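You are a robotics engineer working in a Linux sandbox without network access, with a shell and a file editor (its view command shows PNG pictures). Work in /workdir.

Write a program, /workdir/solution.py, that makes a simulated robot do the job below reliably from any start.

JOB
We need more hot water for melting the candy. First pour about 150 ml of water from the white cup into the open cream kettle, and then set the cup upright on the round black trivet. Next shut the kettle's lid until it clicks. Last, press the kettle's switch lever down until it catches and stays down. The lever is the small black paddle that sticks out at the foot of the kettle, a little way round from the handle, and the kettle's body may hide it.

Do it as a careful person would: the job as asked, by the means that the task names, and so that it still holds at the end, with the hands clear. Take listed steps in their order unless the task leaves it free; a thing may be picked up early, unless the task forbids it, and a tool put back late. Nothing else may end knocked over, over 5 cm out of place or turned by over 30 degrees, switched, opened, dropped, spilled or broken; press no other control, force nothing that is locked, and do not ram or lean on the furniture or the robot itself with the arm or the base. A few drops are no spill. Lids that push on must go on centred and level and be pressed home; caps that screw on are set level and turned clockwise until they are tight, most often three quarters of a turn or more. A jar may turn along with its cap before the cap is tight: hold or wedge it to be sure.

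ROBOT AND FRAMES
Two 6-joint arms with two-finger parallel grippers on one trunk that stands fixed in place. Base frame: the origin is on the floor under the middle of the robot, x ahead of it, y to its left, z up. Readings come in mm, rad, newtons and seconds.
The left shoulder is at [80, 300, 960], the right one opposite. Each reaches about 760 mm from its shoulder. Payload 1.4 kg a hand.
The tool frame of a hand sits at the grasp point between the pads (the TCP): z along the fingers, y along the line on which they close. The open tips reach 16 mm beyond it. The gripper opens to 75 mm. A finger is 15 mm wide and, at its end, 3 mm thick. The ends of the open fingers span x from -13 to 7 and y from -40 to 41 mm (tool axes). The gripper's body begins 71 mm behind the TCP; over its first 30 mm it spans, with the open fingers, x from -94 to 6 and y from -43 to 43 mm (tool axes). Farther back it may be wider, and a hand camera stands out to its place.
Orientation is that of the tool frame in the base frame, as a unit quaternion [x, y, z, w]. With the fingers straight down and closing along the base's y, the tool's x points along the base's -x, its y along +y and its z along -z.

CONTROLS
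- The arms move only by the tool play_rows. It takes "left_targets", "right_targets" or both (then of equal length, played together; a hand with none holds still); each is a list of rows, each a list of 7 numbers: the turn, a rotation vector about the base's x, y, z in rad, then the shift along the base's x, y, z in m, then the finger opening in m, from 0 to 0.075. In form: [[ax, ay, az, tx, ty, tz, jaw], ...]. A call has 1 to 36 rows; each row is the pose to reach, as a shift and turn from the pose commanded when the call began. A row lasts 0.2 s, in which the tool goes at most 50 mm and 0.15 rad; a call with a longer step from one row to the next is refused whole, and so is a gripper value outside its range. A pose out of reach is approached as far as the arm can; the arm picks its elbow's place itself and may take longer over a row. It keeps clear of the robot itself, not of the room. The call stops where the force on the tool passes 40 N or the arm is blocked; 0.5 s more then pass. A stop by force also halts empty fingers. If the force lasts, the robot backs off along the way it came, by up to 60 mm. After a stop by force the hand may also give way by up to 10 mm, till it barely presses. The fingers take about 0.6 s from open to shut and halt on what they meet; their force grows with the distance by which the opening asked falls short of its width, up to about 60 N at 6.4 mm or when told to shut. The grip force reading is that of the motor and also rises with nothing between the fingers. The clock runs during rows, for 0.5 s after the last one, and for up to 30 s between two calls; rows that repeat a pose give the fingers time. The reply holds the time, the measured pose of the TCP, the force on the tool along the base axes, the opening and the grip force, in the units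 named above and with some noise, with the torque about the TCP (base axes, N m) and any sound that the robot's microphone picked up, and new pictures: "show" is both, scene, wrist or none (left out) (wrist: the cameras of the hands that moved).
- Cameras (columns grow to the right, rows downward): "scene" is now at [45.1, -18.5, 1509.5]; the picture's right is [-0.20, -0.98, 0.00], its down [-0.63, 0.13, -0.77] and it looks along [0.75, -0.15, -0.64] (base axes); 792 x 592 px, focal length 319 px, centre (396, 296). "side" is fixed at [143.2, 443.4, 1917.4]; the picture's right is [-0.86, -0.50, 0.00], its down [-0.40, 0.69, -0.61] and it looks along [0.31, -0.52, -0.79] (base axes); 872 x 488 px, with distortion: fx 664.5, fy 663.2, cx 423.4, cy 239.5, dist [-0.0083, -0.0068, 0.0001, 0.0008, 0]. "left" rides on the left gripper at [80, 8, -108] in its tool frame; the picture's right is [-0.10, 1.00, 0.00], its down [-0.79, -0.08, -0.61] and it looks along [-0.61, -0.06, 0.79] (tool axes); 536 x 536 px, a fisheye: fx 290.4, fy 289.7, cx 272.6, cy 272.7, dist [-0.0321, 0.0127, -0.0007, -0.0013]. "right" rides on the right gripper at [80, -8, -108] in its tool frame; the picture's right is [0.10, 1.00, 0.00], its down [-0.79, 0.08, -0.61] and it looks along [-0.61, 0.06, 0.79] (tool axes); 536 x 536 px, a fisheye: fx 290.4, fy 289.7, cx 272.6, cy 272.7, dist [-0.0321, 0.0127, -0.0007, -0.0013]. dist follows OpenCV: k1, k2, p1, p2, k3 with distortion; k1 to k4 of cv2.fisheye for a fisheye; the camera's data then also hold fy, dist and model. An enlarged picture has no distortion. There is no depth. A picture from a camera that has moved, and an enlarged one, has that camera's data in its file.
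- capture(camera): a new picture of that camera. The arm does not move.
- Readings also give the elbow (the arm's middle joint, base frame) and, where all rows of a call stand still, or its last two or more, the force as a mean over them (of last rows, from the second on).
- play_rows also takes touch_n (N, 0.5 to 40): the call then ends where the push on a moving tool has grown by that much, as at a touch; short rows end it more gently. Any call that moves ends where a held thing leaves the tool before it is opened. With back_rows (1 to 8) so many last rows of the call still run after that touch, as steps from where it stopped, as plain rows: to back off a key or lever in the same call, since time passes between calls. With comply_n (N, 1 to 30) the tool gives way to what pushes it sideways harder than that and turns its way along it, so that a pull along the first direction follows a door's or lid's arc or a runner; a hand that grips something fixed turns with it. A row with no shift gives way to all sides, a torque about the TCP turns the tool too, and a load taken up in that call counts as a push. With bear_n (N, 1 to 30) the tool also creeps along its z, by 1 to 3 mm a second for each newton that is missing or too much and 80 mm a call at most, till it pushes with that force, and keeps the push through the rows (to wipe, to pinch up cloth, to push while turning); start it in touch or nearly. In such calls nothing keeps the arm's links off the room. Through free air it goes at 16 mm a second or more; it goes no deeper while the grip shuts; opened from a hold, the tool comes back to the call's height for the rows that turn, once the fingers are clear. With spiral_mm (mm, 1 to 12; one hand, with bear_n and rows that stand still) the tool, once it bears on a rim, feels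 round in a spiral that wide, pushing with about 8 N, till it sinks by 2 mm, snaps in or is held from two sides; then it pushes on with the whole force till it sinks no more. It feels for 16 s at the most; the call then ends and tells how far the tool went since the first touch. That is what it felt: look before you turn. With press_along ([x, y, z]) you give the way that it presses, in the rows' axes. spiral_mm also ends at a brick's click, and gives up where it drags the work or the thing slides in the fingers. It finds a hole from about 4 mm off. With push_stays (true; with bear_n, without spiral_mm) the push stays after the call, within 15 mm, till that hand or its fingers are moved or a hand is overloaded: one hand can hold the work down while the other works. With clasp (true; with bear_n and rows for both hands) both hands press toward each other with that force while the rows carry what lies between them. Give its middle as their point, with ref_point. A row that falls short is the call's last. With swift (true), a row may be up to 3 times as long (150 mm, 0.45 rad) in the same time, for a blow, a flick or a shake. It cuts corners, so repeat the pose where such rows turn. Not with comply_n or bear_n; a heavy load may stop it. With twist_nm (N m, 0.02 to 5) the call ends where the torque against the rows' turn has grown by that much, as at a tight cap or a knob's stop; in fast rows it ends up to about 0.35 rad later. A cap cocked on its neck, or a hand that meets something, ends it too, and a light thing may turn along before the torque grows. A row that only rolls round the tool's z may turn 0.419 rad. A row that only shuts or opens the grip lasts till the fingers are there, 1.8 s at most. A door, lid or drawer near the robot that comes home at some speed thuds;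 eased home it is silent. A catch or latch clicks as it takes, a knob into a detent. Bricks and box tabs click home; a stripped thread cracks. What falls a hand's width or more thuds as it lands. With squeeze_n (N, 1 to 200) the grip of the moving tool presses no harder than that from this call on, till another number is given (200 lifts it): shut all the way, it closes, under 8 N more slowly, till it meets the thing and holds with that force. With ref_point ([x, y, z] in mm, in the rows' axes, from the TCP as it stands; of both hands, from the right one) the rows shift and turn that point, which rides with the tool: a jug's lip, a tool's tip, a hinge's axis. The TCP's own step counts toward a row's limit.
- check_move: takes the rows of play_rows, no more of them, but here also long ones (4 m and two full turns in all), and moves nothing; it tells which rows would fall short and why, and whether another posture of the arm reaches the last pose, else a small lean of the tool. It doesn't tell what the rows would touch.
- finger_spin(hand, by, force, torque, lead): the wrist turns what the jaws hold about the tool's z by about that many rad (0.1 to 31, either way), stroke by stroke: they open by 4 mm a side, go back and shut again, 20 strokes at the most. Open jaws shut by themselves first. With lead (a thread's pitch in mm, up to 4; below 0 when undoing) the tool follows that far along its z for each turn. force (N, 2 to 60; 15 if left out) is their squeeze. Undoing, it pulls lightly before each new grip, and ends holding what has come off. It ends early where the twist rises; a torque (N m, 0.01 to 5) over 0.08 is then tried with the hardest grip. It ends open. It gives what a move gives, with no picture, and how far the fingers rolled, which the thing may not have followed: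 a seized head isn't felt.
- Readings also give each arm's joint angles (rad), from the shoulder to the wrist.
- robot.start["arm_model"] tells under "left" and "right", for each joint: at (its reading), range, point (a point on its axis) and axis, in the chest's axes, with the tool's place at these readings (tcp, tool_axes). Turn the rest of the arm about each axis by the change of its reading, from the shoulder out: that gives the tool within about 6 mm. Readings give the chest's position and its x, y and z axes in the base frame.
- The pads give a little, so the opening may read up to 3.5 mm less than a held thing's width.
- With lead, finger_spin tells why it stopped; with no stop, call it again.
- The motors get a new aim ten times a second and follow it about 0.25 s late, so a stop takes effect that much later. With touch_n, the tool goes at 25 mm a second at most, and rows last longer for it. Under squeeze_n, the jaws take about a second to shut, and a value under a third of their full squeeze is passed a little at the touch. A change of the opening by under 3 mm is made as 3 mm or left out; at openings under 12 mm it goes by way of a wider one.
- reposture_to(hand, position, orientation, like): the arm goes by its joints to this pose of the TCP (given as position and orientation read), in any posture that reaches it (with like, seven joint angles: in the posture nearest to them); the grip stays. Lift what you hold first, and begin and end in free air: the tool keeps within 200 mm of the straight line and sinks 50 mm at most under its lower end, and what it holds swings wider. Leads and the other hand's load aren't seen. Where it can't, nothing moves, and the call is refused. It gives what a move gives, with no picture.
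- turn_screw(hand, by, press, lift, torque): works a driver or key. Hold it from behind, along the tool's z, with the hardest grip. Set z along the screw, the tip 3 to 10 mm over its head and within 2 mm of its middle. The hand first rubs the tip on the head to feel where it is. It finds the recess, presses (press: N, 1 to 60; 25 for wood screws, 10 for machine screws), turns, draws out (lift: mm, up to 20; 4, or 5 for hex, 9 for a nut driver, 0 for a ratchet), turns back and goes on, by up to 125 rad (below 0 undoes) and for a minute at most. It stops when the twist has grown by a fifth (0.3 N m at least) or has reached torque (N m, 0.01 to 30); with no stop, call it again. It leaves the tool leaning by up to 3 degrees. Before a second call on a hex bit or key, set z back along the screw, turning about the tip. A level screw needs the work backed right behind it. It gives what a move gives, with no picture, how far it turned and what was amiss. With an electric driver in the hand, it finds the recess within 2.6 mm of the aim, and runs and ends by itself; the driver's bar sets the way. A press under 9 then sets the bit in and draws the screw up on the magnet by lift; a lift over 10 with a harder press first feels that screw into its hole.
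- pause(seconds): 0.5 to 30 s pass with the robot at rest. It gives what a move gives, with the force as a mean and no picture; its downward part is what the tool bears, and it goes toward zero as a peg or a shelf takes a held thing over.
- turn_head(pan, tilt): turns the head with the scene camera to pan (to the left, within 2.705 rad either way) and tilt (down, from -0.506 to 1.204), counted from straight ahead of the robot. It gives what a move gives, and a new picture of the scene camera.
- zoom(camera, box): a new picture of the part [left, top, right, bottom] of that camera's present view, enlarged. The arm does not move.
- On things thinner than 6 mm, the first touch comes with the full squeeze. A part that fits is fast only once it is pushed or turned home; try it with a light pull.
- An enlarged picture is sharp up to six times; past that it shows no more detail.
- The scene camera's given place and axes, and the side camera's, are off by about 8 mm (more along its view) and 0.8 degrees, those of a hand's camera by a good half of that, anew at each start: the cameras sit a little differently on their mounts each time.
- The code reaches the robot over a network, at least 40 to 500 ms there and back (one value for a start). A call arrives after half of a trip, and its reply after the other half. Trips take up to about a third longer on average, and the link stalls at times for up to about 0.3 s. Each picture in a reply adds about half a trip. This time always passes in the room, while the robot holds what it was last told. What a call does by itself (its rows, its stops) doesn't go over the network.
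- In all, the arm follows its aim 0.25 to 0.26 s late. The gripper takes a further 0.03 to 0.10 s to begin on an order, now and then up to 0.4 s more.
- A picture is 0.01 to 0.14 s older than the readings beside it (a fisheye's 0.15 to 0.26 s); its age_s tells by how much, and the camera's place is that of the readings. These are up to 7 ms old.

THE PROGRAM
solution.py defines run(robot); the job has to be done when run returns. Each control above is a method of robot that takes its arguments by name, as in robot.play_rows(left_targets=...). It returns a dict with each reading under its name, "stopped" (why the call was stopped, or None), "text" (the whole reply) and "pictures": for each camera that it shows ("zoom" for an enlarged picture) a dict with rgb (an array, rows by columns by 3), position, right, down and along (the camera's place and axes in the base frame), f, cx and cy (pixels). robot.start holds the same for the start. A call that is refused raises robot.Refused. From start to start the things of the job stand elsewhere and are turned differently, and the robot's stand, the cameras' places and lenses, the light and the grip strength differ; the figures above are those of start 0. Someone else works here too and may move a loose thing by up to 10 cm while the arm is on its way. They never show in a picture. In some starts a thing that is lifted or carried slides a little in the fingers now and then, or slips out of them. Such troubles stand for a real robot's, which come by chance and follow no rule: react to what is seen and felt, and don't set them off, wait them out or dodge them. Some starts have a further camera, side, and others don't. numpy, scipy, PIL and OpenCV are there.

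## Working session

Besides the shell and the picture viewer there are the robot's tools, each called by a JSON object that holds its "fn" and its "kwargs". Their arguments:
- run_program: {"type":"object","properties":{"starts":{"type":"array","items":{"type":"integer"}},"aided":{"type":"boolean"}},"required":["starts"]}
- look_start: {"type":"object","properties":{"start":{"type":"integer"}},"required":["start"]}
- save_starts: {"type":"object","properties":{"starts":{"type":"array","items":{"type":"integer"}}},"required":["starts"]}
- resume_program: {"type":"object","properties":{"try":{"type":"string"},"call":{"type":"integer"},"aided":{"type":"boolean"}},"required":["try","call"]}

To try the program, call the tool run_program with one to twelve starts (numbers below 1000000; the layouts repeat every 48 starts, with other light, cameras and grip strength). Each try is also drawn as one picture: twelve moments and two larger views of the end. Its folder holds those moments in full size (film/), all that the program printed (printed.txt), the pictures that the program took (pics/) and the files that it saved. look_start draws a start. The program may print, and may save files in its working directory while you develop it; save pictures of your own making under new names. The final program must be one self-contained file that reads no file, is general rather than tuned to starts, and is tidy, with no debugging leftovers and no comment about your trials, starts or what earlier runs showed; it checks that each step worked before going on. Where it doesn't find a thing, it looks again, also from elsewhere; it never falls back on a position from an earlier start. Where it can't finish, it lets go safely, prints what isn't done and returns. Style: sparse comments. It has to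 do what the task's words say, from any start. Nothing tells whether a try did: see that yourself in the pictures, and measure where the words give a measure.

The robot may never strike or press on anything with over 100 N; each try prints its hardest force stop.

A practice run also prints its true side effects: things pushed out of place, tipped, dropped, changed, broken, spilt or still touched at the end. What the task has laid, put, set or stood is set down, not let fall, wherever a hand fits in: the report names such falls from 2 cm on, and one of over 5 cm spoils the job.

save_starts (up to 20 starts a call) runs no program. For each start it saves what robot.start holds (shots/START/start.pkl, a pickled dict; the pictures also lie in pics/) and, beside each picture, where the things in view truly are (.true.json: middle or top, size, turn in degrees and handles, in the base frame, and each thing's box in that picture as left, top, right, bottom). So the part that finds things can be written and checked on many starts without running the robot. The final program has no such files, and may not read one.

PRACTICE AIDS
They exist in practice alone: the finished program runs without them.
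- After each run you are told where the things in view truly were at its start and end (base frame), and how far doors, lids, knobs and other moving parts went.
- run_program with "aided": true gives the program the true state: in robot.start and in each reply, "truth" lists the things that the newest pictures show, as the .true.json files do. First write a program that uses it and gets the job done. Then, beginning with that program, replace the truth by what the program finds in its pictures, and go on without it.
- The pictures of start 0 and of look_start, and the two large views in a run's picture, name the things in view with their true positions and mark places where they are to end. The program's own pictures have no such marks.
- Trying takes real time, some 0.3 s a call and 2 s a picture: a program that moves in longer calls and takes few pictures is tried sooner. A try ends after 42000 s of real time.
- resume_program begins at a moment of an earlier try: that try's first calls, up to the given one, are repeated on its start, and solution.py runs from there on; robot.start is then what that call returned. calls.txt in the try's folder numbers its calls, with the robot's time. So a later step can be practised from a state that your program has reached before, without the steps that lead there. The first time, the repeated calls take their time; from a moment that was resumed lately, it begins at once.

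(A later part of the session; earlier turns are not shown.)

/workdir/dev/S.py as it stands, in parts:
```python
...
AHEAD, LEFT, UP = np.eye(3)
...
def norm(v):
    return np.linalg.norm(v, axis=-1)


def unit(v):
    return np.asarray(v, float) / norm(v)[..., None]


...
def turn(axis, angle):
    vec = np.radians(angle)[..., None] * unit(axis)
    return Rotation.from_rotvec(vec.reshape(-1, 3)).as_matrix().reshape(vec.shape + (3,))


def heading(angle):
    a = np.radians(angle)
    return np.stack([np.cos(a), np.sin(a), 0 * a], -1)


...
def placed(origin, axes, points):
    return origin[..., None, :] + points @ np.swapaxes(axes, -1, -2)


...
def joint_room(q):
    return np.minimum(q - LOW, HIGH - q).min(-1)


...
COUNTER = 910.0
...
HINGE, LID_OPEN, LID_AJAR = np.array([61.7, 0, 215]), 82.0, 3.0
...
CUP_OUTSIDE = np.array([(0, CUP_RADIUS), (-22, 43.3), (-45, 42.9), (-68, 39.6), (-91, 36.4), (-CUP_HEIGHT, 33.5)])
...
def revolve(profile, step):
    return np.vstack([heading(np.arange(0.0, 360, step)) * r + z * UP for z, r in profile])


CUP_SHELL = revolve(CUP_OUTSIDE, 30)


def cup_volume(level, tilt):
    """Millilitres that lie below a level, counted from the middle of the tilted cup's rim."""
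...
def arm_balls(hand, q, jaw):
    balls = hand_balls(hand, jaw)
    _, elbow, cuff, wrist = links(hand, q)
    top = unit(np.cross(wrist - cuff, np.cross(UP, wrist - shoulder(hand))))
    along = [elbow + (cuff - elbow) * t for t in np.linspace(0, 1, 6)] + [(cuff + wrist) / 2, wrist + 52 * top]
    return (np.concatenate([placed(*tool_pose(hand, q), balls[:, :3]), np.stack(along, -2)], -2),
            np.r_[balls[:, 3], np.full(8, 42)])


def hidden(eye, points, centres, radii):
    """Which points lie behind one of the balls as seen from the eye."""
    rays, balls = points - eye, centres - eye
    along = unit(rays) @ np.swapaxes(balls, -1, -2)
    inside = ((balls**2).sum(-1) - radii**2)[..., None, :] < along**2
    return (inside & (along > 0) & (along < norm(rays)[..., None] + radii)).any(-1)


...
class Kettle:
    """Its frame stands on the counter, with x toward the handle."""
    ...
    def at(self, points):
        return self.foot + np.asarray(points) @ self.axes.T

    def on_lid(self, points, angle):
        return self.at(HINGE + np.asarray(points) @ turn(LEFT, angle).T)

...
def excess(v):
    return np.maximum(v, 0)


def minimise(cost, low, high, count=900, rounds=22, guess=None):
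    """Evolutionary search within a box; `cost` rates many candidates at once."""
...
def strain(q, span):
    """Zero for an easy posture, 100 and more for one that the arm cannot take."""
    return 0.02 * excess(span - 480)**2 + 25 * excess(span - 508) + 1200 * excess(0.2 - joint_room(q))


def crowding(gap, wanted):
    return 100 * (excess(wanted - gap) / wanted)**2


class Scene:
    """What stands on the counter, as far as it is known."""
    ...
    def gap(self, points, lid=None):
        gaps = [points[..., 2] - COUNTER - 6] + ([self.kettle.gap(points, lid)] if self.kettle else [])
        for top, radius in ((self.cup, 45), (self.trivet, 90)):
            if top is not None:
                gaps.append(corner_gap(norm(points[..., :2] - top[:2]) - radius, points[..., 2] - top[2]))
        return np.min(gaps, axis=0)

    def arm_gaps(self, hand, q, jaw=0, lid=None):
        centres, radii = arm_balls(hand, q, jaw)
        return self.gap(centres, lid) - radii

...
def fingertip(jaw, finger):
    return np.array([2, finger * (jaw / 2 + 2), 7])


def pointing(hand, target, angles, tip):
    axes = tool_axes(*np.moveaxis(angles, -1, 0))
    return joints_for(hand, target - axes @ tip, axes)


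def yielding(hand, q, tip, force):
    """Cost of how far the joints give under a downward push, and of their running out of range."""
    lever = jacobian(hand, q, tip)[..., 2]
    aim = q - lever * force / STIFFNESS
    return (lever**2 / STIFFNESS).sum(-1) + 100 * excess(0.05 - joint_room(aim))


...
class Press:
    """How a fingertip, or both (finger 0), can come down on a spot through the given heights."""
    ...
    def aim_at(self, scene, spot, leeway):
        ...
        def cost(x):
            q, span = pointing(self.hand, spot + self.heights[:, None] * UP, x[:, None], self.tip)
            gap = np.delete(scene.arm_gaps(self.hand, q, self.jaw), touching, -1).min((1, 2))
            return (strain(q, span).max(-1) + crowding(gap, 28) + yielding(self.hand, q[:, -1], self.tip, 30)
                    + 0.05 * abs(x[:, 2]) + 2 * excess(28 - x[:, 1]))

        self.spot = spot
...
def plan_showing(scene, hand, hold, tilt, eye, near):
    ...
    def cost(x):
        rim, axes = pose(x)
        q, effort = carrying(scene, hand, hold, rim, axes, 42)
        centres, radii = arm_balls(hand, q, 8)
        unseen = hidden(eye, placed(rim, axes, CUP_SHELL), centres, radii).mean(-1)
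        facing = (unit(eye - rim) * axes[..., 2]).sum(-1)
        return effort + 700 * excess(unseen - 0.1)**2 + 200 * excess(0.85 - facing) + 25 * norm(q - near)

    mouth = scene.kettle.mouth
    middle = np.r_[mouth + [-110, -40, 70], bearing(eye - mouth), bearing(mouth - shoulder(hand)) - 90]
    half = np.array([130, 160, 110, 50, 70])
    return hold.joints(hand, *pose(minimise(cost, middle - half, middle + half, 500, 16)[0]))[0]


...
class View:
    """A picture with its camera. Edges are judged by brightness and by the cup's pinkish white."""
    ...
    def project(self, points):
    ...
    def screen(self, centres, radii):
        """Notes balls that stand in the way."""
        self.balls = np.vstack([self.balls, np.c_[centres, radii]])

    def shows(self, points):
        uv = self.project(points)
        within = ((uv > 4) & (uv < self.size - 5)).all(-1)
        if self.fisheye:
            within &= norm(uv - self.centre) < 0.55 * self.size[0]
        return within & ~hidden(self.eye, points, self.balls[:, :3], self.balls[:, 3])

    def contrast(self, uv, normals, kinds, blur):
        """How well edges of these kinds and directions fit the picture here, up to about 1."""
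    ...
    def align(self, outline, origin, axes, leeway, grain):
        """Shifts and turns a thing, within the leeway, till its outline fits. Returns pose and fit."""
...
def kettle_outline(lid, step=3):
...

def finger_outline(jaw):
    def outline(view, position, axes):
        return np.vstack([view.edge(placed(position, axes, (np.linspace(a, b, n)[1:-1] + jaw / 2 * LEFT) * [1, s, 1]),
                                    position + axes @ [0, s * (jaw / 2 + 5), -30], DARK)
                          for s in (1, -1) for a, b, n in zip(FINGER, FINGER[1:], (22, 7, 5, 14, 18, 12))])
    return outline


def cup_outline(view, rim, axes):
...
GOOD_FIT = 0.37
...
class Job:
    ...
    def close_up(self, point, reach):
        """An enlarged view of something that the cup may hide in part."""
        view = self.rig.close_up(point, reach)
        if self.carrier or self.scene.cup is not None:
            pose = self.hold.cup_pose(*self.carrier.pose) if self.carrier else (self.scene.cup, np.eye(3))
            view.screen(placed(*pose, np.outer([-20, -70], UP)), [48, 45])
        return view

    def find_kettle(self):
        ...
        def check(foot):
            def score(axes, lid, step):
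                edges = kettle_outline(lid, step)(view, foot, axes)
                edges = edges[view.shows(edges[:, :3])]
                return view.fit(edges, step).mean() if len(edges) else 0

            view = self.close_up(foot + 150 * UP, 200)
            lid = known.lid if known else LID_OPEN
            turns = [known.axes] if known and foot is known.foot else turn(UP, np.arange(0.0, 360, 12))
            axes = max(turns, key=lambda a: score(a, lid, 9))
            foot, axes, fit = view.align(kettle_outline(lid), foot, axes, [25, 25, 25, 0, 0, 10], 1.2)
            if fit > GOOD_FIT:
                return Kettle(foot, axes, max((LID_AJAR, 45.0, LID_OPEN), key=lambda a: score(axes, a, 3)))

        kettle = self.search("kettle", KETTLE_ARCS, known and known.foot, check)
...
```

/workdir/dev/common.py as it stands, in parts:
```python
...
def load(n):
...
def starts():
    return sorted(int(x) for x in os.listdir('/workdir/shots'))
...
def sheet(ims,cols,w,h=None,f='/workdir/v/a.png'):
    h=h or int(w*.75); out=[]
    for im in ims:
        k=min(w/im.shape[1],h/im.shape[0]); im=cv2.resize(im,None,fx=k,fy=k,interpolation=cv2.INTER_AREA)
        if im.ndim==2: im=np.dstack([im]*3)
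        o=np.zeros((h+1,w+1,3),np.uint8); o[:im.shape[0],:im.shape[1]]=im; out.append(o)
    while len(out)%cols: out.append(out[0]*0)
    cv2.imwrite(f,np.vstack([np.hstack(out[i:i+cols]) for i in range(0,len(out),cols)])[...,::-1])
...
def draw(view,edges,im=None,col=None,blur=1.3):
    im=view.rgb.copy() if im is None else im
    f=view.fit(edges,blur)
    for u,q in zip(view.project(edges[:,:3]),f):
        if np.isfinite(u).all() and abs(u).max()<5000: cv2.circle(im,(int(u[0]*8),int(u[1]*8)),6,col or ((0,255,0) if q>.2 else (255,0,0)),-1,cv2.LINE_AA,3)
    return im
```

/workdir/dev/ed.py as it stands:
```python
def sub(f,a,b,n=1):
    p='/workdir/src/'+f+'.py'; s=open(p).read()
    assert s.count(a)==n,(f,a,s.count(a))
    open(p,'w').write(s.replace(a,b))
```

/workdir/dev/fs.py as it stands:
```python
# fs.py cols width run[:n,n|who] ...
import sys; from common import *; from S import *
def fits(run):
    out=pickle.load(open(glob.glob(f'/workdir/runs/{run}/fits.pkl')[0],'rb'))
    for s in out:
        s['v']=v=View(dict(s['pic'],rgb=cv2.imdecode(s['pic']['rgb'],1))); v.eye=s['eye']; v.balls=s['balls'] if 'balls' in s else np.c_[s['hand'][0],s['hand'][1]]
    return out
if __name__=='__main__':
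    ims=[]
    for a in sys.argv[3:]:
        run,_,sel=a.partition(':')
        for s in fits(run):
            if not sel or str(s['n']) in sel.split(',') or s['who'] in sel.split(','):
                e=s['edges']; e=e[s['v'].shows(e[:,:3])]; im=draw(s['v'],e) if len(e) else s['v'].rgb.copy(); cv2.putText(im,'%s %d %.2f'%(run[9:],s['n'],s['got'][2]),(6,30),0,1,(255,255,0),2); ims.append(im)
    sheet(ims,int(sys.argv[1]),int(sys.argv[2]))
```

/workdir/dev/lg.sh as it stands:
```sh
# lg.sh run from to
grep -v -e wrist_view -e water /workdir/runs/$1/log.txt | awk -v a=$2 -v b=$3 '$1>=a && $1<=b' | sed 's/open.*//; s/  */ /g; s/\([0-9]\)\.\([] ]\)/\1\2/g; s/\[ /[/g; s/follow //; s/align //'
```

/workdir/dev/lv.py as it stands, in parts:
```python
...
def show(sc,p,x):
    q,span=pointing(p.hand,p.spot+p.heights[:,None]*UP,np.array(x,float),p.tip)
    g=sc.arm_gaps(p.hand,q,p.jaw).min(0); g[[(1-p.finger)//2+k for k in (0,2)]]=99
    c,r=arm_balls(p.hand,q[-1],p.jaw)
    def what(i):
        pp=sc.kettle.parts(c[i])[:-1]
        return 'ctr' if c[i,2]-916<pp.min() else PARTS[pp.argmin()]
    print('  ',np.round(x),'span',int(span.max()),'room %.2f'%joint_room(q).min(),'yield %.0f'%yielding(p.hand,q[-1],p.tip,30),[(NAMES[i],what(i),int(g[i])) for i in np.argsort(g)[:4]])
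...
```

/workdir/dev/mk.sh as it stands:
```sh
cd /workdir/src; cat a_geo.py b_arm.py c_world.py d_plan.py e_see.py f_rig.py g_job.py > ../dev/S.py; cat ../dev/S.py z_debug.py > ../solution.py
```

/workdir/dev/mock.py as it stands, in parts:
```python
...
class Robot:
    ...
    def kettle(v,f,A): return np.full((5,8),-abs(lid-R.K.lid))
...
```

```bash
cd /workdir/dev && ls ../runs | tr '\n' ' '; echo; for r in 020_start10 020_start27 020_start8 023_start15; do echo == $r; f=../runs/$r/log.txt; [ -f $f ] || f=../runs/$r/printed.txt; tail -16 $f | grep -v wrist_view | sed 's/open.*//; s/  */ /g; s/\([0-9]\)\.\([] ]\)/\1\2/g; s/\[ /[/g; s/follow //; s/align //' | cut -c1-110; done
```

```text
003_start0 004_start0 005_start1 005_start10 005_start15 005_start2 005_start27 005_start3 005_start32 005_start8 006_start3 007_start15 008_start15 009_start15 010_start15 011_start15 012_start15 013_start14 013_start22 013_start4 014_start4 015_start4 016_start0 016_start12 017_start21 017_start3 017_start5 017_start7 017_start9 018_start1 018_start13 018_start16 018_start27 018_start29 018_start8 019_start2 020_start0 020_start1 020_start10 020_start15 020_start27 020_start8 021_start0 022_start10 022_start13 022_start15 022_start27 023_start10 023_start13 023_start15 023_start27 
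== 020_start10
 66 find_kettle 0.49 [610 193 910] d [-1 1 -0] tilt 0.0>0.0 yaw 108 
 67 left travel [681 360 1057] err [-0 1 9] F [0 0 0] [-7 -2 -2] o 74.9
 68 kettle_from 0.52 [613 192 904] d [1 -1 -6] tilt 0.0>1.5 yaw 110 
 69 left switch_on [707 308 1000] err [-1 0 -2] F [0 0 0] [1 1 2] o 74.9
 70 kettle_from 0.45 [614 195 899] d [2 3 -4] tilt 1.5>3.7 yaw 113 
 71 left switch_on [710 303 977] err [1 -1 0] F [0 0 0] [5 2 3] o 74.9
 72 left press [710 303 975] err [-0 0 -2] F [0 0 3] [4 3 6] o 74.9
 73 !! None heard: click
 73 left press [708 304 964] err [-2 2 -13] F [0 0 6] [-6 -1 3] o 74.6
 74 left press [708 303 967] err [-2 0 -10] F [0 0 1] [-4 -1 -0] o 74.9
 75 left switch_on [709 303 994] err [0 -1 -10] F [0 0 0] [-4 -2 -2] o 74.9
 77 left switch_on [679 362 1041] err [0 -1 -1] F [0 0 0] [-6 -4 -4] o 74.9
 78 left travel [254 481 1075] err [0 0 2] F [0 0 0] [1 1 2] o 74.9
== 020_start27
 79 left travel [748 214 1049] err [0 1 1] F [0 0 0] [-8 0 -1] o 75.0
 80 kettle_from 0.56 [658 49 905] d [0 4 -5] tilt 0.0>2.3 yaw 109 
 81 left switch_on [754 170 1009] err [3 3 0] F [0 0 0] [-6 3 0] o 74.9
 82 kettle_from 0.53 [663 49 904] d [5 -1 -1] tilt 2.3>3.7 yaw 112 
 83 left switch_on [757 170 998] err [3 10 13] F [0 0 0] [2 3 3] o 74.8
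 84 left press [754 172 983] err [-3 3 -14] F [0 0 3] [-7 2 2] o 74.8
 85 left press [754 172 982] err [-3 3 -16] F [0 0 6] [-4 3 4] o 74.8
 86 !! None heard: click
 86 left press [750 174 968] err [-7 5 -30] F [0 0 10] [1 1 9] o 74.6
 87 left press [754 173 983] err [-3 3 -15] F [0 0 1] [4 1 -1] o 75.0
 88 left switch_on [752 169 1004] err [-2 9 -8] F [0 0 0] [-1 3 -0] o 75.0
 90 left switch_on [747 201 1040] err [3 -18 -9] F [0 0 0] [1 -2 -3] o 75.0
 91 left travel [251 477 1076] err [-3 -3 3] F [0 0 0] [3 2 2] o 75.0
== 020_start8
 63 left travel [710 156 1052] err [1 2 4] F [0 0 0] [-5 0 1] o 75.2
 64 kettle_from 0.55 [609 -3 895] d [-7 6 -15] tilt 0.0>3.1 yaw 109 
 65 left switch_on [709 111 990] err [-1 -0 -2] F [0 0 0] [-4 2 1] o 75.2
 66 kettle_from 0.50 [614 -5 890] d [5 -2 -5] tilt 3.1>4.2 yaw 110 
 67 left switch_on [717 98 974] err [2 0 7] F [0 0 0] [2 1 2] o 74.8
 68 left press [715 99 968] err [-2 1 -6] F [0 0 3] [-7 2 2] o 74.8
 69 left press [715 99 967] err [-2 1 -8] F [0 0 6] [-6 2 4] o 74.8
 70 !! None heard: click
 70 left press [713 100 956] err [-3 2 -18] F [0 0 10] [5 -0 9] o 74.4
 71 left press [714 99 961] err [-2 1 -14] F [0 0 1] [-5 2 -3] o 75.2
 72 left switch_on [716 98 986] err [1 0 -8] F [0 0 0] [3 -0 -2] o 75.2
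 74 left switch_on [704 157 1028] err [-1 -1 -4] F [0 0 0] [14 -1 2] o 75.2
 75 left travel [254 480 1078] err [0 -1 5] F [0 0 0] [2 1 1] o 75.2
== 023_start15
103 left travel [664 361 1027] err [6 4 6] F [0 0 0] [5 2 2] o 75.0
104 kettle_from 0.58 [610 154 907] d [-6 4 -3] tilt 0.0>2.4 yaw 107 
104 press plan left 61 [-24 37 -11]
105 left line_up [702 277 991] err [7 0 5] F [0 0 0] [-7 1 -1] o 75.0
106 kettle_from 0.54 [619 146 904] d [10 -8 -3] tilt 2.4>4.1 yaw 109 
107 left switch_on [707 270 963] err [6 -1 4] F [0 0 0] [6 1 1] o 75.0
108 left press [709 271 960] err [2 1 -3] F [0 0 3] [6 0 4] o 75.0
109 !! None heard: click
109 left press [709 270 947] err [2 0 -15] F [0 0 6] [9 -1 4] o 75.0
110 left press [707 270 951] err [-0 -0 -12] F [0 0 1] [14 1 1] o 75.0
111 left switch_on [703 270 986] err [2 -1 1] F [0 0 0] [0 0 -3] o 75.0
113 left switch_on [650 357 1021] err [5 -0 -3] F [0 0 0] [4 0 1] o 75.0
114 left travel [255 480 1077] err [2 -0 4] F [0 0 0] [4 2 2] o 75.0
```

```bash
cd /workdir/dev && cat > lv2.py <<'E'
from lv import *
for x,y in [(611,0),(611,100),(611,200),(661,50),(661,150)]:
    k=Kettle(np.array([x,y,910.]),turn(UP,110.),0.); sc=Scene(k); print((x,y))
    for smax,rad,across,jaw,extra in [(504,116,0,75,12),(510,116,0,75,12),(510,119,4,75,12),(510,119,4,50,12),(510,119,4,0,12)]:
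      for lo,hi in ((-115,20),(20,115)):
        p=Press.__new__(Press); p.hand='left'; p.jaw=float(jaw); p.finger=-1; p.heights=np.array([32,5,-8]); p.tip=fingertip(p.jaw,-1)
        p.spot=k.at(rad*heading(-60.)+across*heading(30.)+42*UP)
        def cost(x):
            q,span=pointing('left',p.spot+p.heights[:,None]*UP,x[:,None],p.tip)
            g=sc.arm_gaps('left',q,p.jaw); g[...,-8:]-=extra
            gap=np.delete(g,[1,3],-1).min((1,2))
            return -gap+5*excess(span.max(-1)-smax)+1000*excess(.15-joint_room(q)).max(-1)
        a,c=minimise(cost,[-100,0,lo],[40,80,hi],900,20)
        if c<-3 or jaw==75: print(smax,rad,jaw,int(-c),end=''); show(sc,p,a)
E
python3 lv2.py
```

```text
(611, 0)
504 116 75 6   [-32.  30.  11.] span 503 room 0.65 yield 10 [('cam', 'ctr', 6), ('f17', 'body', 6), ('f13', 'body', 8), ('f15', 'body', 9)]
504 116 75 16   [-64.  16.  44.] span 503 room 0.62 yield 10 [('f17', 'body', 16), ('cam', 'ctr', 16), ('body', 'handle', 17), ('f5', 'ctr', 24)]
510 116 75 8   [-33.  31.  10.] span 509 room 0.52 yield 10 [('f17', 'body', 8), ('cam', 'ctr', 8), ('f13', 'body', 10), ('f15', 'body', 10)]
510 116 75 17   [-65.  17.  43.] span 509 room 0.52 yield 9 [('f17', 'body', 17), ('cam', 'ctr', 17), ('body', 'handle', 19), ('f5', 'ctr', 24)]
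510 119 75 10   [-32.  31.  11.] span 509 room 0.52 yield 10 [('cam', 'ctr', 10), ('f17', 'body', 10), ('f13', 'body', 13), ('f15', 'body', 13)]
510 119 75 18   [-63.  18.  41.] span 509 room 0.53 yield 9 [('f17', 'body', 18), ('cam', 'ctr', 18), ('body', 'handle', 19), ('f5', 'ctr', 25)]
510 119 50 9   [-39.  31.  13.] span 509 room 0.52 yield 10 [('f17', 'body', 9), ('cam', 'ctr', 9), ('f15', 'body', 14), ('f13', 'body', 16)]
510 119 50 14   [-82.   7.  61.] span 509 room 0.22 yield 9 [('f11', 'ctr', 14), ('f17', 'handle', 14), ('cam', 'ctr', 14), ('f9', 'ctr', 16)]
510 119 0 15   [-57.  19. -71.] span 509 room 0.52 yield 9 [('cam', 'ctr', 15), ('body', 'ctr', 15), ('f0', 'ctr', 18), ('f2', 'ctr', 18)]
510 119 0 10   [-82.  13.  65.] span 509 room 0.17 yield 10 [('f17', 'handle', 10), ('cam', 'ctr', 10), ('body', 'ctr', 11), ('f16', 'handle', 18)]
(611, 100)
504 116 75 7   [-37.  30.  12.] span 504 room 0.64 yield 9 [('f17', 'body', 7), ('cam', 'ctr', 7), ('f15', 'body', 11), ('f13', 'body', 11)]
504 116 75 15   [-63.  16.  44.] span 503 room 0.47 yield 8 [('f17', 'body', 15), ('cam', 'ctr', 16), ('body', 'handle', 16), ('f5', 'ctr', 23)]
510 116 75 9   [-37.  31.  10.] span 509 room 0.52 yield 9 [('cam', 'ctr', 9), ('f17', 'body', 9), ('f13', 'body', 12), ('f15', 'body', 13)]
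510 116 75 16   [-64.  16.  43.] span 509 room 0.46 yield 8 [('f17', 'body', 16), ('cam', 'ctr', 17), ('body', 'handle', 17), ('f5', 'ctr', 24)]
510 119 75 11   [-37.  32.  11.] span 509 room 0.52 yield 9 [('cam', 'ctr', 11), ('f17', 'body', 11), ('f15', 'body', 15), ('f13', 'body', 15)]
510 119 75 17   [-62.  18.  42.] span 509 room 0.51 yield 8 [('f17', 'body', 17), ('cam', 'ctr', 17), ('body', 'handle', 18), ('f5', 'ctr', 25)]
510 119 50 10   [-43.  31.  13.] span 510 room 0.52 yield 9 [('cam', 'ctr', 10), ('f17', 'body', 10), ('f15', 'body', 16), ('f13', 'body', 19)]
510 119 50 13   [-61.  22.  38.] span 509 room 0.52 yield 9 [('cam', 'ctr', 13), ('body', 'handle', 13), ('f17', 'body', 13), ('f15', 'body', 23)]
510 119 0 13   [-40.  33. -32.] span 509 room 0.52 yield 9 [('cam', 'ctr', 13), ('f0', 'ctr', 19), ('stalk', 'handle', 24), ('f2', 'ctr', 24)]
510 119 0 8   [-54.  31.  20.] span 509 room 0.52 yield 9 [('cam', 'ctr', 8), ('f17', 'body', 8), ('body', 'body', 11), ('body', 'handle', 17)]
(611, 200)
504 116 75 3   [-38.  26.  16.] span 503 room 0.64 yield 8 [('cam', 'ctr', 3), ('f17', 'body', 3), ('f15', 'body', 9), ('f13', 'body', 11)]
504 116 75 10   [-58.  14.  43.] span 503 room 0.38 yield 8 [('cam', 'ctr', 10), ('body', 'handle', 10), ('f17', 'body', 11), ('f15', 'body', 19)]
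510 116 75 4   [-38.  28.  15.] span 509 room 0.52 yield 8 [('f17', 'body', 4), ('cam', 'ctr', 4), ('f15', 'body', 10), ('f13', 'body', 12)]
510 116 75 11   [-59.  14.  43.] span 509 room 0.37 yield 8 [('cam', 'ctr', 11), ('f17', 'body', 11), ('body', 'handle', 12), ('f15', 'body', 20)]
510 119 75 7   [-37.  28.  15.] span 509 room 0.52 yield 8 [('cam', 'ctr', 7), ('f17', 'body', 7), ('f15', 'body', 13), ('f13', 'body', 15)]
510 119 75 12   [-57.  16.  42.] span 509 room 0.41 yield 8 [('body', 'handle', 12), ('cam', 'ctr', 13), ('f17', 'body', 13), ('f15', 'body', 22)]
510 119 50 5   [-43.  28.  19.] span 509 room 0.52 yield 8 [('f17', 'body', 5), ('cam', 'ctr', 5), ('f15', 'body', 13), ('wr', 'handle', 17)]
510 119 50 8   [-56.  20.  37.] span 509 room 0.49 yield 8 [('body', 'handle', 8), ('f17', 'body', 8), ('cam', 'ctr', 8), ('f15', 'body', 19)]
510 119 0 8   [-38.  31. -35.] span 509 room 0.52 yield 8 [('cam', 'ctr', 8), ('stalk', 'handle', 18), ('f0', 'ctr', 19), ('wr', 'handle', 20)]
510 119 0 4   [-55.  27.  29.] span 509 room 0.52 yield 8 [('f17', 'body', 4), ('cam', 'ctr', 4), ('body', 'handle', 4), ('body', 'handle', 9)]
(661, 50)
504 116 75 -6   [-25.  21.  18.] span 503 room 0.64 yield 12 [('f17', 'body', -6), ('cam', 'ctr', -6), ('f15', 'body', 0), ('f13', 'body', 0)]
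504 116 75 3   [-60.   5.  50.] span 503 room 0.53 yield 11 [('cam', 'ctr', 3), ('body', 'handle', 3), ('f17', 'handle', 3), ('f15', 'handle', 14)]
510 116 75 -3   [-25.  23.  16.] span 509 room 0.52 yield 12 [('f17', 'body', -3), ('cam', 'ctr', -3), ('f15', 'body', 0), ('f13', 'body', 1)]
510 116 75 5   [-53.  12.  43.] span 509 room 0.52 yield 11 [('body', 'handle', 5), ('f17', 'body', 5), ('cam', 'ctr', 5), ('f15', 'body', 14)]
510 119 75 -1   [-25.  24.  18.] span 510 room 0.52 yield 12 [('cam', 'ctr', -1), ('f17', 'body', -1), ('f15', 'body', 3), ('f13', 'body', 4)]
510 119 75 6   [-51.  14.  41.] span 509 room 0.52 yield 11 [('body', 'handle', 6), ('cam', 'ctr', 6), ('f17', 'body', 6), ('f15', 'body', 16)]
510 119 50 4   [-77.   4.  88.] span 510 room 0.19 yield 10 [('f11', 'ctr', 4), ('f17', 'ctr', 4), ('f16', 'handle', 4), ('f13', 'ctr', 5)]
510 119 0 3   [-39.  13. -73.] span 490 room 0.84 yield 11 [('stalk', 'handle', 3), ('cam', 'ctr', 3), ('body', 'ctr', 3), ('body', 'ctr', 13)]
(661, 150)
504 116 75 -4   [-25.  23.  17.] span 503 room 0.64 yield 11 [('cam', 'ctr', -4), ('f17', 'body', -4), ('f15', 'body', 0), ('f13', 'body', 1)]
504 116 75 2   [-50.  11.  43.] span 503 room 0.59 yield 10 [('cam', 'ctr', 2), ('f17', 'body', 2), ('body', 'handle', 2), ('f15', 'body', 11)]
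510 116 75 -3   [-28.  23.  17.] span 509 room 0.52 yield 11 [('cam', 'ctr', -3), ('f17', 'body', -3), ('f15', 'body', 1), ('f13', 'body', 3)]
510 116 75 4   [-51.  11.  43.] span 509 room 0.52 yield 10 [('f17', 'body', 4), ('body', 'handle', 4), ('cam', 'ctr', 4), ('f15', 'body', 13)]
510 119 75 -1   [-27.  24.  18.] span 509 room 0.52 yield 11 [('f17', 'body', -1), ('cam', 'ctr', -1), ('f15', 'body', 4), ('f13', 'body', 6)]
510 119 75 5   [-49.  13.  41.] span 509 room 0.52 yield 10 [('f17', 'body', 5), ('cam', 'ctr', 5), ('body', 'handle', 5), ('f15', 'body', 14)]
510 119 0 3   [-39.  13. -73.] span 497 room 0.74 yield 10 [('cam', 'ctr', 3), ('stalk', 'handle', 3), ('body', 'ctr', 4), ('body', 'ctr', 13)]
```

```bash
cd /workdir/dev && cat ../runs/023_start1{0,5,3}/printed.txt | cut -c1-330; sh lg.sh 023_start10 20 30; sh lg.sh 023_start15 20 30
```

```text
Poured about 164 ml.
Setback: the lever did not catch
Setback: the lever did not catch
Done.
l30 189ml o9.6 o9.6/200ml low:find_kettle=0.40 o9.1/36ml l:click16N STOP@73 err20@75 UNLIT STOP@89 err16@91 UNLIT err17@93 l:click10N lit err15@107 t330
Poured about 164 ml.
Setback: the cup has slipped out
Done.
l35 191ml o9.7 o9.7/196ml o9.0/32ml r35 24ml o7.0 STOP@53 err159@53 r35 25ml o7.7 l:click14N l:click6N lit t304
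Setback: the kettle is not open
Setback: the kettle is not open
Setback: the kettle is not open
Setback: the kettle is not open
Setback: the kettle is not open
Not done: pouring the water, standing the cup on the trivet, shutting the lid, switching the kettle on.
r30 193ml low:pick_cup=0.43 low:pick_cup=0.40 o8.7 o8.7/197ml r30 193ml low:pick_cup=0.44 low:pick_cup=0.41 o8.3 o8.3/198ml r30 193ml low:pick_cup=0.40 o8.5 o8.5/201ml r30 193ml low:pick_cup=0.44 low:pick_cup=0.42 o9.0 o9.0/201ml r30 193ml low:pick_cup=0.44 low:pick_cup=0.38 low:see_held_cup=0.41 o9.4 o9.4/200ml t400
 20 see_held_cup 0.54 [435 59 1033] d [2 -3 2] tilt 3.8>3.3 yaw -130 
 21 left travel [606 -16 1104] err [-0 2 1] F [0 0 -5] [-5 6 -6] o 9.6
 22 see_held_cup 0.68 [582 11 1124] d [-11 -6 5] tilt 32.0>34.1 yaw -80 
 23 find_kettle 0.40 [613 193 909] d [2 1 -1] tilt 0.0>0.0 yaw 109 
 23 pour plan left 30.0 32 [148 -91 26 41 -8 -53 -0 -15 4 -15 76 81 58 34]
 24 left travel [642 68 1223] err [-2 1 6] F [0 0 -5] [2 -3 -2] o 9.4
 25 left pour [649 153 1226] err [-0 -0 2] F [0 0 -3] [-4 2 -3] o 9.4
 26 left pour [645 68 1220] err [-0 1 3] F [0 0 -3] [-12 6 -12] o 9.1
 27 left travel [589 -5 1083] err [-0 0 3] F [0 0 -3] [1 -0 -2] o 9.1
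 28 see_held_cup 0.67 [559 17 1104] d [-2 -2 -0] tilt 32.2>32.3 yaw -71 
 29 left travel [438 -203 1043] err [2 -0 -5] F [0 0 -3] [4 -4 -0] o 9.1
 30 find_trivet 0.59 [461 -179 915] d [-1 1 3] tilt 0.0>0.0 yaw -0 
 20 see_held_cup 0.52 [429 -24 1051] d [-0 0 6] tilt 0.4>2.8 yaw -136 
 21 left travel [535 -80 1064] err [-0 -0 2] F [0 0 -5] [-4 7 -6] o 9.7
 22 see_held_cup 0.64 [527 -48 1082] d [4 -0 -5] tilt 32.1>32.8 yaw -83 
 23 find_kettle 0.52 [615 149 911] d [-2 -0 1] tilt 0.0>0.0 yaw 109 
 23 pour plan left 35.0 29 [158 -89 11 44 -54 -6 3 -13 4 -14 102 86 54 48]
 24 left travel [600 80 1255] err [-2 0 6] F [0 0 -5] [-0 -1 -2] o 9.2
 25 left pour [640 109 1242] err [-0 -1 2] F [0 0 -3] [-4 5 -4] o 9.0
 26 left pour [602 80 1254] err [1 -0 5] F [0 0 -3] [-2 2 -9] o 9.0
 27 left travel [524 -66 1070] err [-3 1 6] F [0 0 -3] [-1 -0 -0] o 9.0
 28 see_held_cup 0.62 [514 -35 1089] d [-1 -2 1] tilt 32.0>34.1 yaw -84 
 29 left travel [407 -45 1041] err [0 0 -1] F [0 0 -3] [1 -3 -3] o 9.0
 30 see_held_cup 0.47 [431 -13 1050] d [-0 5 -1] tilt 0.3>1.4 yaw -125 
```

```bash
cd /workdir/dev && python3 - <<'E'
from ed import sub
sub('c_world','''CUP_SHELL = revolve(CUP_OUTSIDE, 30)
''','''CUP_SHELL = revolve(CUP_OUTSIDE, 30)
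CUP_BALLS = np.array([(0, 0, -20, 48.0), (0, 0, -70, 45.0)])
LID_FACE = np.array([(u, v, 3) for u in (-90, -78, -66, -54) for v in (-24, -8, 8, 24)])
''')
sub('e_see','''def finger_outline(jaw):''','''def lid_angle(view, kettle):
    """Open or ajar, by whether the lid's dark face stands up; as believed, if that place is hidden."""
    faces = np.array([kettle.on_lid(LID_FACE, LID_OPEN + off) for off in (-6, -3, 0, 3, 6)])
    shown = view.shows(faces)
    if shown.mean(-1).min() < 0.6:
        return kettle.lid
    dark = ndimage.map_coordinates(view.tones[..., 0], view.project(faces).T[::-1], order=1).T < 0.55
    return LID_OPEN if ((dark & shown).sum(-1) > 0.75 * shown.sum(-1)).any() else LID_AJAR


def finger_outline(jaw):''')
sub('g_job','''view.screen(placed(*pose, np.outer([-20, -70], UP)), [48, 45])''','''view.screen(placed(*pose, CUP_BALLS[:, :3]), CUP_BALLS[:, 3])''')
sub('g_job','''            def score(axes, lid, step):
                edges = kettle_outline(lid, step)(view, foot, axes)
                edges = edges[view.shows(edges[:, :3])]
                return view.fit(edges, step).mean() if len(edges) else 0
''','''            def score(axes):
                edges = kettle_outline(lid, 9)(view, foot, axes)
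                edges = edges[view.shows(edges[:, :3])]
                return view.fit(edges, 9).mean() if len(edges) else 0
''')
sub('g_job','''            axes = max(turns, key=lambda a: score(a, lid, 9))
            foot, axes, fit = view.align(kettle_outline(lid), foot, axes, [25, 25, 25, 0, 0, 10], 1.2)
            if fit > GOOD_FIT:
                return Kettle(foot, axes, max((LID_AJAR, 45.0, LID_OPEN), key=lambda a: score(axes, a, 3)))
''','''            foot, axes, fit = view.align(kettle_outline(lid), foot, max(turns, key=score), [25, 25, 25, 0, 0, 10], 1.2)
            if fit > GOOD_FIT:
                return Kettle(foot, axes, lid_angle(view, Kettle(foot, axes, lid)))
''')
sub('d_plan','''        gaps = [points[..., 2] - COUNTER - 6] + ([self.kettle.gap(points, lid)] if self.kettle else [])
''','''        gaps = [points[..., 2] - COUNTER - 6]
        if self.kettle:
            gaps = [(points - self.kettle.foot) @ self.kettle.axes[:, 2] - 6, self.kettle.gap(points, lid)]
''')
sub('d_plan','''            gap = np.delete(scene.arm_gaps(self.hand, q, self.jaw), touching, -1).min((1, 2))
            return (strain(q, span).max(-1) + crowding(gap, 28) + yielding(self.hand, q[:, -1], self.tip, 30)
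                    + 0.05 * abs(x[:, 2]) + 2 * excess(28 - x[:, 1]))
''','''            gaps = np.delete(scene.arm_gaps(self.hand, q, self.jaw), touching, -1).min(1)
            gap = np.minimum(gaps.min(-1), gaps[:, -LINK_BALLS:].min(-1) - 14)
            return (strain(q, span).max(-1) + crowding(gap, 28) + yielding(self.hand, q[:, -1], self.tip, 30)
                    + 0.05 * abs(x[:, 2]) + (0 if self.finger else 2) * excess(28 - x[:, 1]))
''')
sub('c_world','np.full(8, 42)','np.full(LINK_BALLS, 42)')
sub('c_world','''LID_FACE =''','''LINK_BALLS = 8
LID_FACE =''')
sub('d_plan','''        facing = (unit(eye - rim) * axes[..., 2]).sum(-1)
        return effort + 700 * excess(unseen - 0.1)**2 + 200 * excess(0.85 - facing) + 25 * norm(q - near)

    mouth = scene.kettle.mouth
''','''        facing = (unit(eye - rim) * axes[..., 2]).sum(-1)
        cup = placed(rim, axes, CUP_BALLS[:, :3])
        covered = (hidden(eye, lid, centres, radii + 10) | hidden(eye, lid, cup, CUP_BALLS[:, 3] + 10)).mean(-1)
        return (effort + 700 * excess(unseen - 0.1)**2 + 200 * excess(0.85 - facing) + 80 * covered
                + 25 * norm(q - near))

    mouth, lid = scene.kettle.mouth, scene.kettle.on_lid(LID_FACE, LID_OPEN)
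''')
E
sh mk.sh; cat > t1.py <<'E'
from fs import *
import itertools
def shares(v,k):
    faces=np.array([k.on_lid(LID_FACE, LID_OPEN + off) for off in (-6, -3, 0, 3, 6)])
    t=ndimage.map_coordinates(v.tones[..., 0], v.project(faces).T[::-1], order=1).T
    return np.percentile(t,80,axis=1).min(), v.shows(faces).mean(-1).min()
for run in sorted(glob.glob('/workdir/runs/02[03]_*'))+['x/019_start2']:
  run=run.split('/')[-1]; out=[]
  try: F=fits(run)
  except Exception as e: continue
  for s in F:
    if s['who']=='find_kettle':
        k=Kettle(*s['got'][:2],-1); out.append('%d:%d(%.2f)'%(s['n'],lid_angle(s['v'],k),shares(s['v'],k)[0]))
  print(run,*out)
out=[]
for n in starts():
    s,T=load(n); v=View(s['pictures']['scene']); f=np.array(T['kettle']['centre'][:2]+[910.])+[11,-30,0]
    f,A,fit=v.align(kettle_outline(LID_OPEN,2),f,turn(UP,110.),[25,25,25,0,0,3],1.2); out.append('%.2f'%shares(v,Kettle(f,A))[0])
print(*out)
E
python3 t1.py; python3 lv.py | cut -c1-150 | grep -v '^  '
```

```text
020_start0 4:82(0.30) 25:82(0.29) 28:82(0.30) 47:82(0.30) 51:3(0.96) 66:3(0.95)
020_start1 4:82(0.29) 21:82(0.28) 24:82(0.29) 27:82(0.28) 46:82(0.31) 50:3(0.96) 65:3(0.96)
020_start10 6:82(0.41) 23:-1(0.35) 27:-1(0.91) 30:-1(0.91) 50:3(0.95) 66:3(0.95)
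020_start15 6:82(0.32)
020_start27 6:82(0.30) 23:82(0.32) 26:82(0.32) 29:82(0.33) 60:82(0.29) 64:3(0.95) 78:3(0.95)
020_start8 6:82(0.29) 23:82(0.30) 42:82(0.29) 46:3(0.98) 62:3(0.98)
023_start10 6:82(0.35) 23:82(0.43) 45:82(0.41) 49:3(0.94) 65:3(0.94) 79:3(0.94) 95:3(0.94)
023_start13 6:82(0.32) 23:-1(0.28) 35:82(0.31) 50:-1(0.27) 63:82(0.31) 78:-1(0.27) 91:82(0.32) 106:-1(0.31) 119:82(0.32) 134:-1(0.32)
023_start15 6:82(0.31) 23:82(0.32) 83:82(0.31) 87:3(0.94) 102:3(0.94)
023_start27 6:82(0.32) 23:-1(0.57) 36:82(0.37) 51:-1(0.32) 64:82(0.37) 79:-1(0.55) 91:3(0.98) 106:-1(0.58) 112:-1(0.33) 124:3(1.00)
019_start2 4:82(0.31) 20:82(0.32) 39:82(0.32) 43:3(0.94) 58:3(0.94)
0.29 0.31 0.31 0.32 0.36 0.30 0.28 0.29 0.30 0.30 0.37 0.29 0.31 0.34 0.29 0.34 0.31 0.28 0.24 0.31 0.28 0.31 0.31 0.36 0.28 0.32 0.31 0.32 0.29 0.37 0.32 0.33 0.32 0.31 0.33 0.26
(561, 50) 20   [-69.  20.  40.] span 490 room 0.50 yield 8 [('f17', 'body', 19), ('cam', 'ctr', 20), ('f5', 'ctr', 26), ('body', 'handle', 27)]
(561, 100) 21   [-66.  18.  42.] span 478 room 0.44 yield 7 [('f17', 'body', 18), ('cam', 'ctr', 18), ('body', 'handle', 21), ('f5', 'ctr', 25)]
(561, 150) 24   [-66.  18.  43.] span 488 room 0.38 yield 7 [('f17', 'body', 17), ('cam', 'ctr', 19), ('body', 'handle', 20), ('f5', 'ctr', 24)]
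(611, 0) 41   [-62.  16.  43.] span 500 room 0.64 yield 10 [('cam', 'ctr', 15), ('f17', 'body', 15), ('body', 'handle', 16), ('f15', 'body', 23)]
(611, 100) 41   [-62.  14.  45.] span 495 room 0.47 yield 9 [('body', 'handle', 13), ('f17', 'handle', 14), ('cam', 'ctr', 14), ('f5', 'ctr', 23)]
(611, 150) 48   [-62.  15.  44.] span 505 room 0.40 yield 8 [('body', 'handle', 14), ('cam', 'ctr', 14), ('f17', 'body', 14), ('f5', 'ctr', 23)]
(611, 200) 61   [-59.  14.  43.] span 507 room 0.38 yield 8 [('f17', 'body', 11), ('body', 'handle', 11), ('cam', 'ctr', 11), ('f15', 'body', 20)]
(661, 50) 96   [-52.  12.  43.] span 507 room 0.57 yield 11 [('cam', 'ctr', 4), ('f17', 'body', 4), ('body', 'handle', 4), ('f15', 'body', 13)]
(561, 200) 30   [-63.  16.  44.] span 491 room 0.32 yield 7 [('cam', 'ctr', 16), ('f17', 'body', 16), ('body', 'handle', 16), ('f5', 'ctr', 24)]
(661, 100) 97   [-52.  11.  43.] span 506 room 0.60 yield 10 [('body', 'handle', 4), ('cam', 'ctr', 4), ('f17', 'body', 4), ('f15', 'body', 13)]
(661, 150) 106   [-51.  11.  42.] span 507 room 0.57 yield 10 [('f17', 'body', 3), ('body', 'handle', 3), ('cam', 'ctr', 3), ('f15', 'body', 12)]
```

```bash
cd /workdir/dev && python3 - <<'E'
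from ed import sub
sub('e_see','order=1).T < 0.55','order=1).T < 0.62')
E
sh mk.sh; cat > t2.py <<'E'
from fs import *
rng=np.random.default_rng(1)
for run in ('023_start13','020_start0','020_start1','023_start27','023_start10','023_start15','020_start8'):
    F=[s for s in fits(run) if s['who']=='pick_cup'][:2]
    for s in F:
        out=[]
        for k in range(8):
            d=heading(45.*k+rng.uniform(0,45))*rng.uniform(45,100)
            r=s['v'].align(cup_outline,s['got'][0]+d,s['guess'][1],*s['args']); e=norm(r[0]-s['got'][0])
            out.append('%.2f/%d'%(r[2],e))
        print(run,'%.2f'%s['v'].align(cup_outline,*s['guess'],*s['args'])[2],*out,flush=True)
E
time python3 t2.py; python3 fs.py 4 390 023_start13:13,15,125,127 
```

```text
023_start13 0.43 0.27/61 0.25/110 0.16/82 0.29/79 0.30/58 0.22/100 0.19/89 0.25/99
023_start13 0.40 0.29/64 0.31/18 0.23/71 0.29/83 0.21/109 0.24/80 0.23/90 0.31/17
020_start0 0.44 0.31/58 0.22/116 0.24/85 0.30/70 0.18/72 0.29/14 0.16/91 0.19/110
020_start0 0.42 0.31/85 0.26/86 0.31/73 0.34/61 0.41/47 0.27/89 0.32/28 0.24/99
020_start1 0.43 0.31/46 0.31/46 0.36/105 0.36/95 0.29/31 0.26/42 0.28/92 0.27/123
020_start1 0.46 0.30/48 0.30/46 0.46/1 0.37/89 0.35/91 0.32/84 0.29/84 0.23/95
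023_start27 0.46 0.30/73 0.30/102 0.31/67 0.31/62 0.39/57 0.39/57 0.22/39 0.46/0
023_start27 0.59 0.27/83 0.34/85 0.27/62 0.30/55 0.28/70 0.26/92 0.22/88 0.60/0
023_start10 0.58 0.39/18 0.21/70 0.33/29 0.34/73 0.47/89 0.47/89 0.31/99 0.37/23
023_start10 0.56 0.23/80 0.24/55 0.40/12 0.35/42 0.42/83 0.43/85 0.35/28 0.32/85
023_start15 0.53 0.28/114 0.22/86 0.26/36 0.36/69 0.36/53 0.32/70 0.35/50 0.35/50
023_start15 0.53 0.28/61 0.28/56 0.39/65 0.40/57 0.35/60 0.39/100 0.31/48 0.28/62
020_start8 0.53 0.34/54 0.40/18 0.24/79 0.31/65 0.34/25 0.31/42 0.18/94 0.43/7
020_start8 0.53 0.35/45 0.34/86 0.29/103 0.29/88 0.38/37 0.28/89 0.51/132 0.20/41
real	2m3.972s
user	2m4.464s
sys	0m3.161s
```

```bash
cd /workdir/dev && cat > t3.py <<'E'
from fs import *
ims=[];pk=[]
for run in ('023_start13','020_start1','023_start10','020_start8'):
    s=[s for s in fits(run) if s['who']=='pick_cup'][1]; v=s['v']; e=s['edges']; e=e[v.shows(e[:,:3])]
    ims.append(draw(v,e)[:380]); p=cv2.GaussianBlur(v.tones[...,1],(0,0),1.5); m=np.median(p[100:400,100:400]); pk.append(np.clip(128+(p-m)*2500,0,255).astype(np.uint8)[:380])
sheet(ims+pk,4,390,277)
E
python3 t3.py
```

```text
(no output)
```

View /workdir/v/a.png

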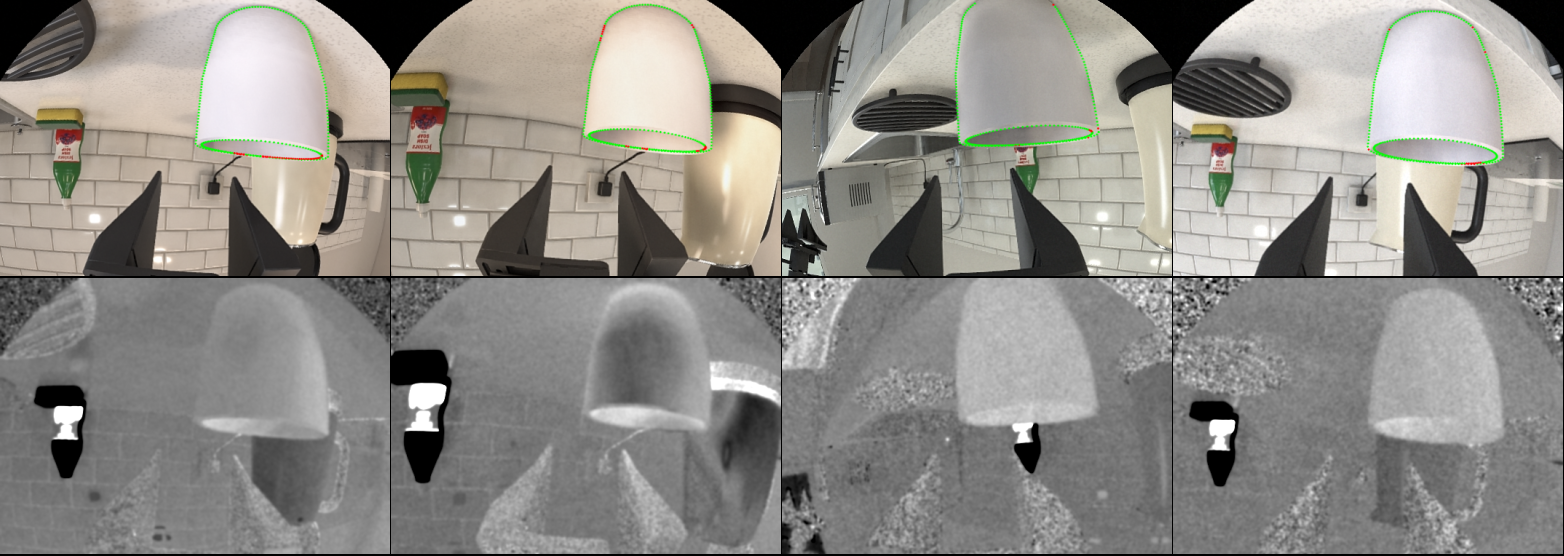

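```bash
cd /workdir/dev && cat > t4.py <<'E'
from fs import *
from multiprocessing import Pool
def job(run):
    rng=np.random.default_rng(1); out=[]; cnt={}
    for i,s in enumerate(fits(run)):
        who=s['who']+('W' if s['v'].fisheye else '')
        if 'cup' not in who: continue
        cnt[who]=cnt.get(who,0)+1
        if cnt[who]>3: continue
        r0=s['v'].align(cup_outline,*s['guess'],*s['args']); out.append((run,i,who,0,r0))
        for k in range(6 if 'pick' in who else 3):
            d=heading(rng.uniform(0,360))*rng.uniform(45,100)
            r=s['v'].align(cup_outline,r0[0]+d,s['guess'][1],*s['args']); out.append((run,i,who,norm(r[0]-r0[0]),r))
    return out
if __name__=='__main__':
    with Pool(2) as p: R=sum(p.map(job,('023_start13','020_start0','020_start1','023_start27','023_start10','023_start15','020_start8','019_start2')),[])
    pickle.dump(R,open('false.pkl','wb'))
E
OMP_NUM_THREADS=1 python3 t4.py; cat > t5.py <<'E'
from fs import *
R=pickle.load(open('false.pkl','rb')); C={}; rows=[]
for run,i,who,err,r in R:
    if run not in C: C={run:fits(run)}
    s=C[run][i]; v=s['v']; e=cup_outline(v,*r[:2]); e=e[v.shows(e[:,:3])]
    if len(e)<40: continue
    blur=round(max(1.2,s['args'][1]*v.focal[0]/norm(e[:,:3].mean(0)-v.eye)),1); f=v.fit(e,blur); uv=v.project(e[:,:3])
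    side=np.mean([v.contrast(uv+k*blur*e[:,3:5],e[:,3:5],e[:,5:],blur) for k in (-5,-3.5,3.5,5)],0)
    cross=np.mean([v.contrast(uv,k*e[:,[4,3]]*[1,-1],e[:,5:],blur) for k in (1,-1)],0)
    sm=ndimage.uniform_filter1d(f,12); h=e[:,5]==0
    rows.append((who,err,f.mean(),(f>.2).mean(),np.percentile(sm,20),(f-side).mean(),(f-cross).mean(),((f-cross)[h]>.15).mean(),np.percentile(ndimage.uniform_filter1d((f-cross)[h],12),20),len(e),run,s['n']))
for who in sorted({r[0] for r in rows}):
    T=np.array([r[2:10] for r in rows if r[0]==who and r[1]==0]); F=np.array([r[2:10] for r in rows if r[0]==who and r[1]>15])
    np.set_printoptions(precision=2); print(who,len(T),len(F)); print(' true lowest',np.sort(T,0)[:2]); print(' false highest',-np.sort(-F,0)[:3])
E
python3 t5.py
```

```text
find_cup 19 52
 true lowest [[  0.51   0.9    0.35   0.38   0.49   0.84   0.24 290.  ]
 [  0.54   0.94   0.36   0.41   0.5    0.85   0.26 290.  ]]
 false highest [[  0.39   0.78   0.24   0.18   0.36   0.76   0.2  290.  ]
 [  0.37   0.74   0.2    0.14   0.33   0.7    0.14 290.  ]
 [  0.17   0.38   0.11   0.08   0.11   0.34   0.02 290.  ]]
pick_cupW 19 105
 true lowest [[  0.39   0.83   0.22   0.32   0.37   0.73   0.14 137.  ]
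 [  0.42   0.84   0.24   0.34   0.38   0.73   0.15 235.  ]]
 false highest [[  0.47   0.73   0.23   0.38   0.43   0.74   0.15 290.  ]
 [  0.42   0.73   0.22   0.37   0.38   0.72   0.13 290.  ]
 [  0.4    0.72   0.21   0.34   0.37   0.68   0.1  290.  ]]
see_held_cup 24 40
 true lowest [[ 0.47  0.79  0.25  0.34  0.4   0.74  0.18 61.  ]
 [ 0.52  0.89  0.38  0.38  0.42  0.83  0.31 97.  ]]
 false highest [[  0.57   0.84   0.25   0.42   0.53   0.74   0.11 290.  ]
 [  0.56   0.84   0.24   0.42   0.52   0.68   0.08 290.  ]
 [  0.54   0.82   0.23   0.38   0.5    0.68   0.08 290.  ]]
see_held_cupW 18 29
 true lowest [[  0.48   0.94   0.33   0.31   0.41   0.87   0.28 149.  ]
 [  0.49   0.96   0.39   0.35   0.42   0.91   0.28 156.  ]]
 false highest [[  0.31   0.74   0.2    0.17   0.21   0.71   0.07 290.  ]
 [  0.3    0.62   0.2    0.16   0.2    0.59   0.07 274.  ]
 [  0.3    0.6    0.15   0.15   0.2    0.51   0.06 170.  ]]
```

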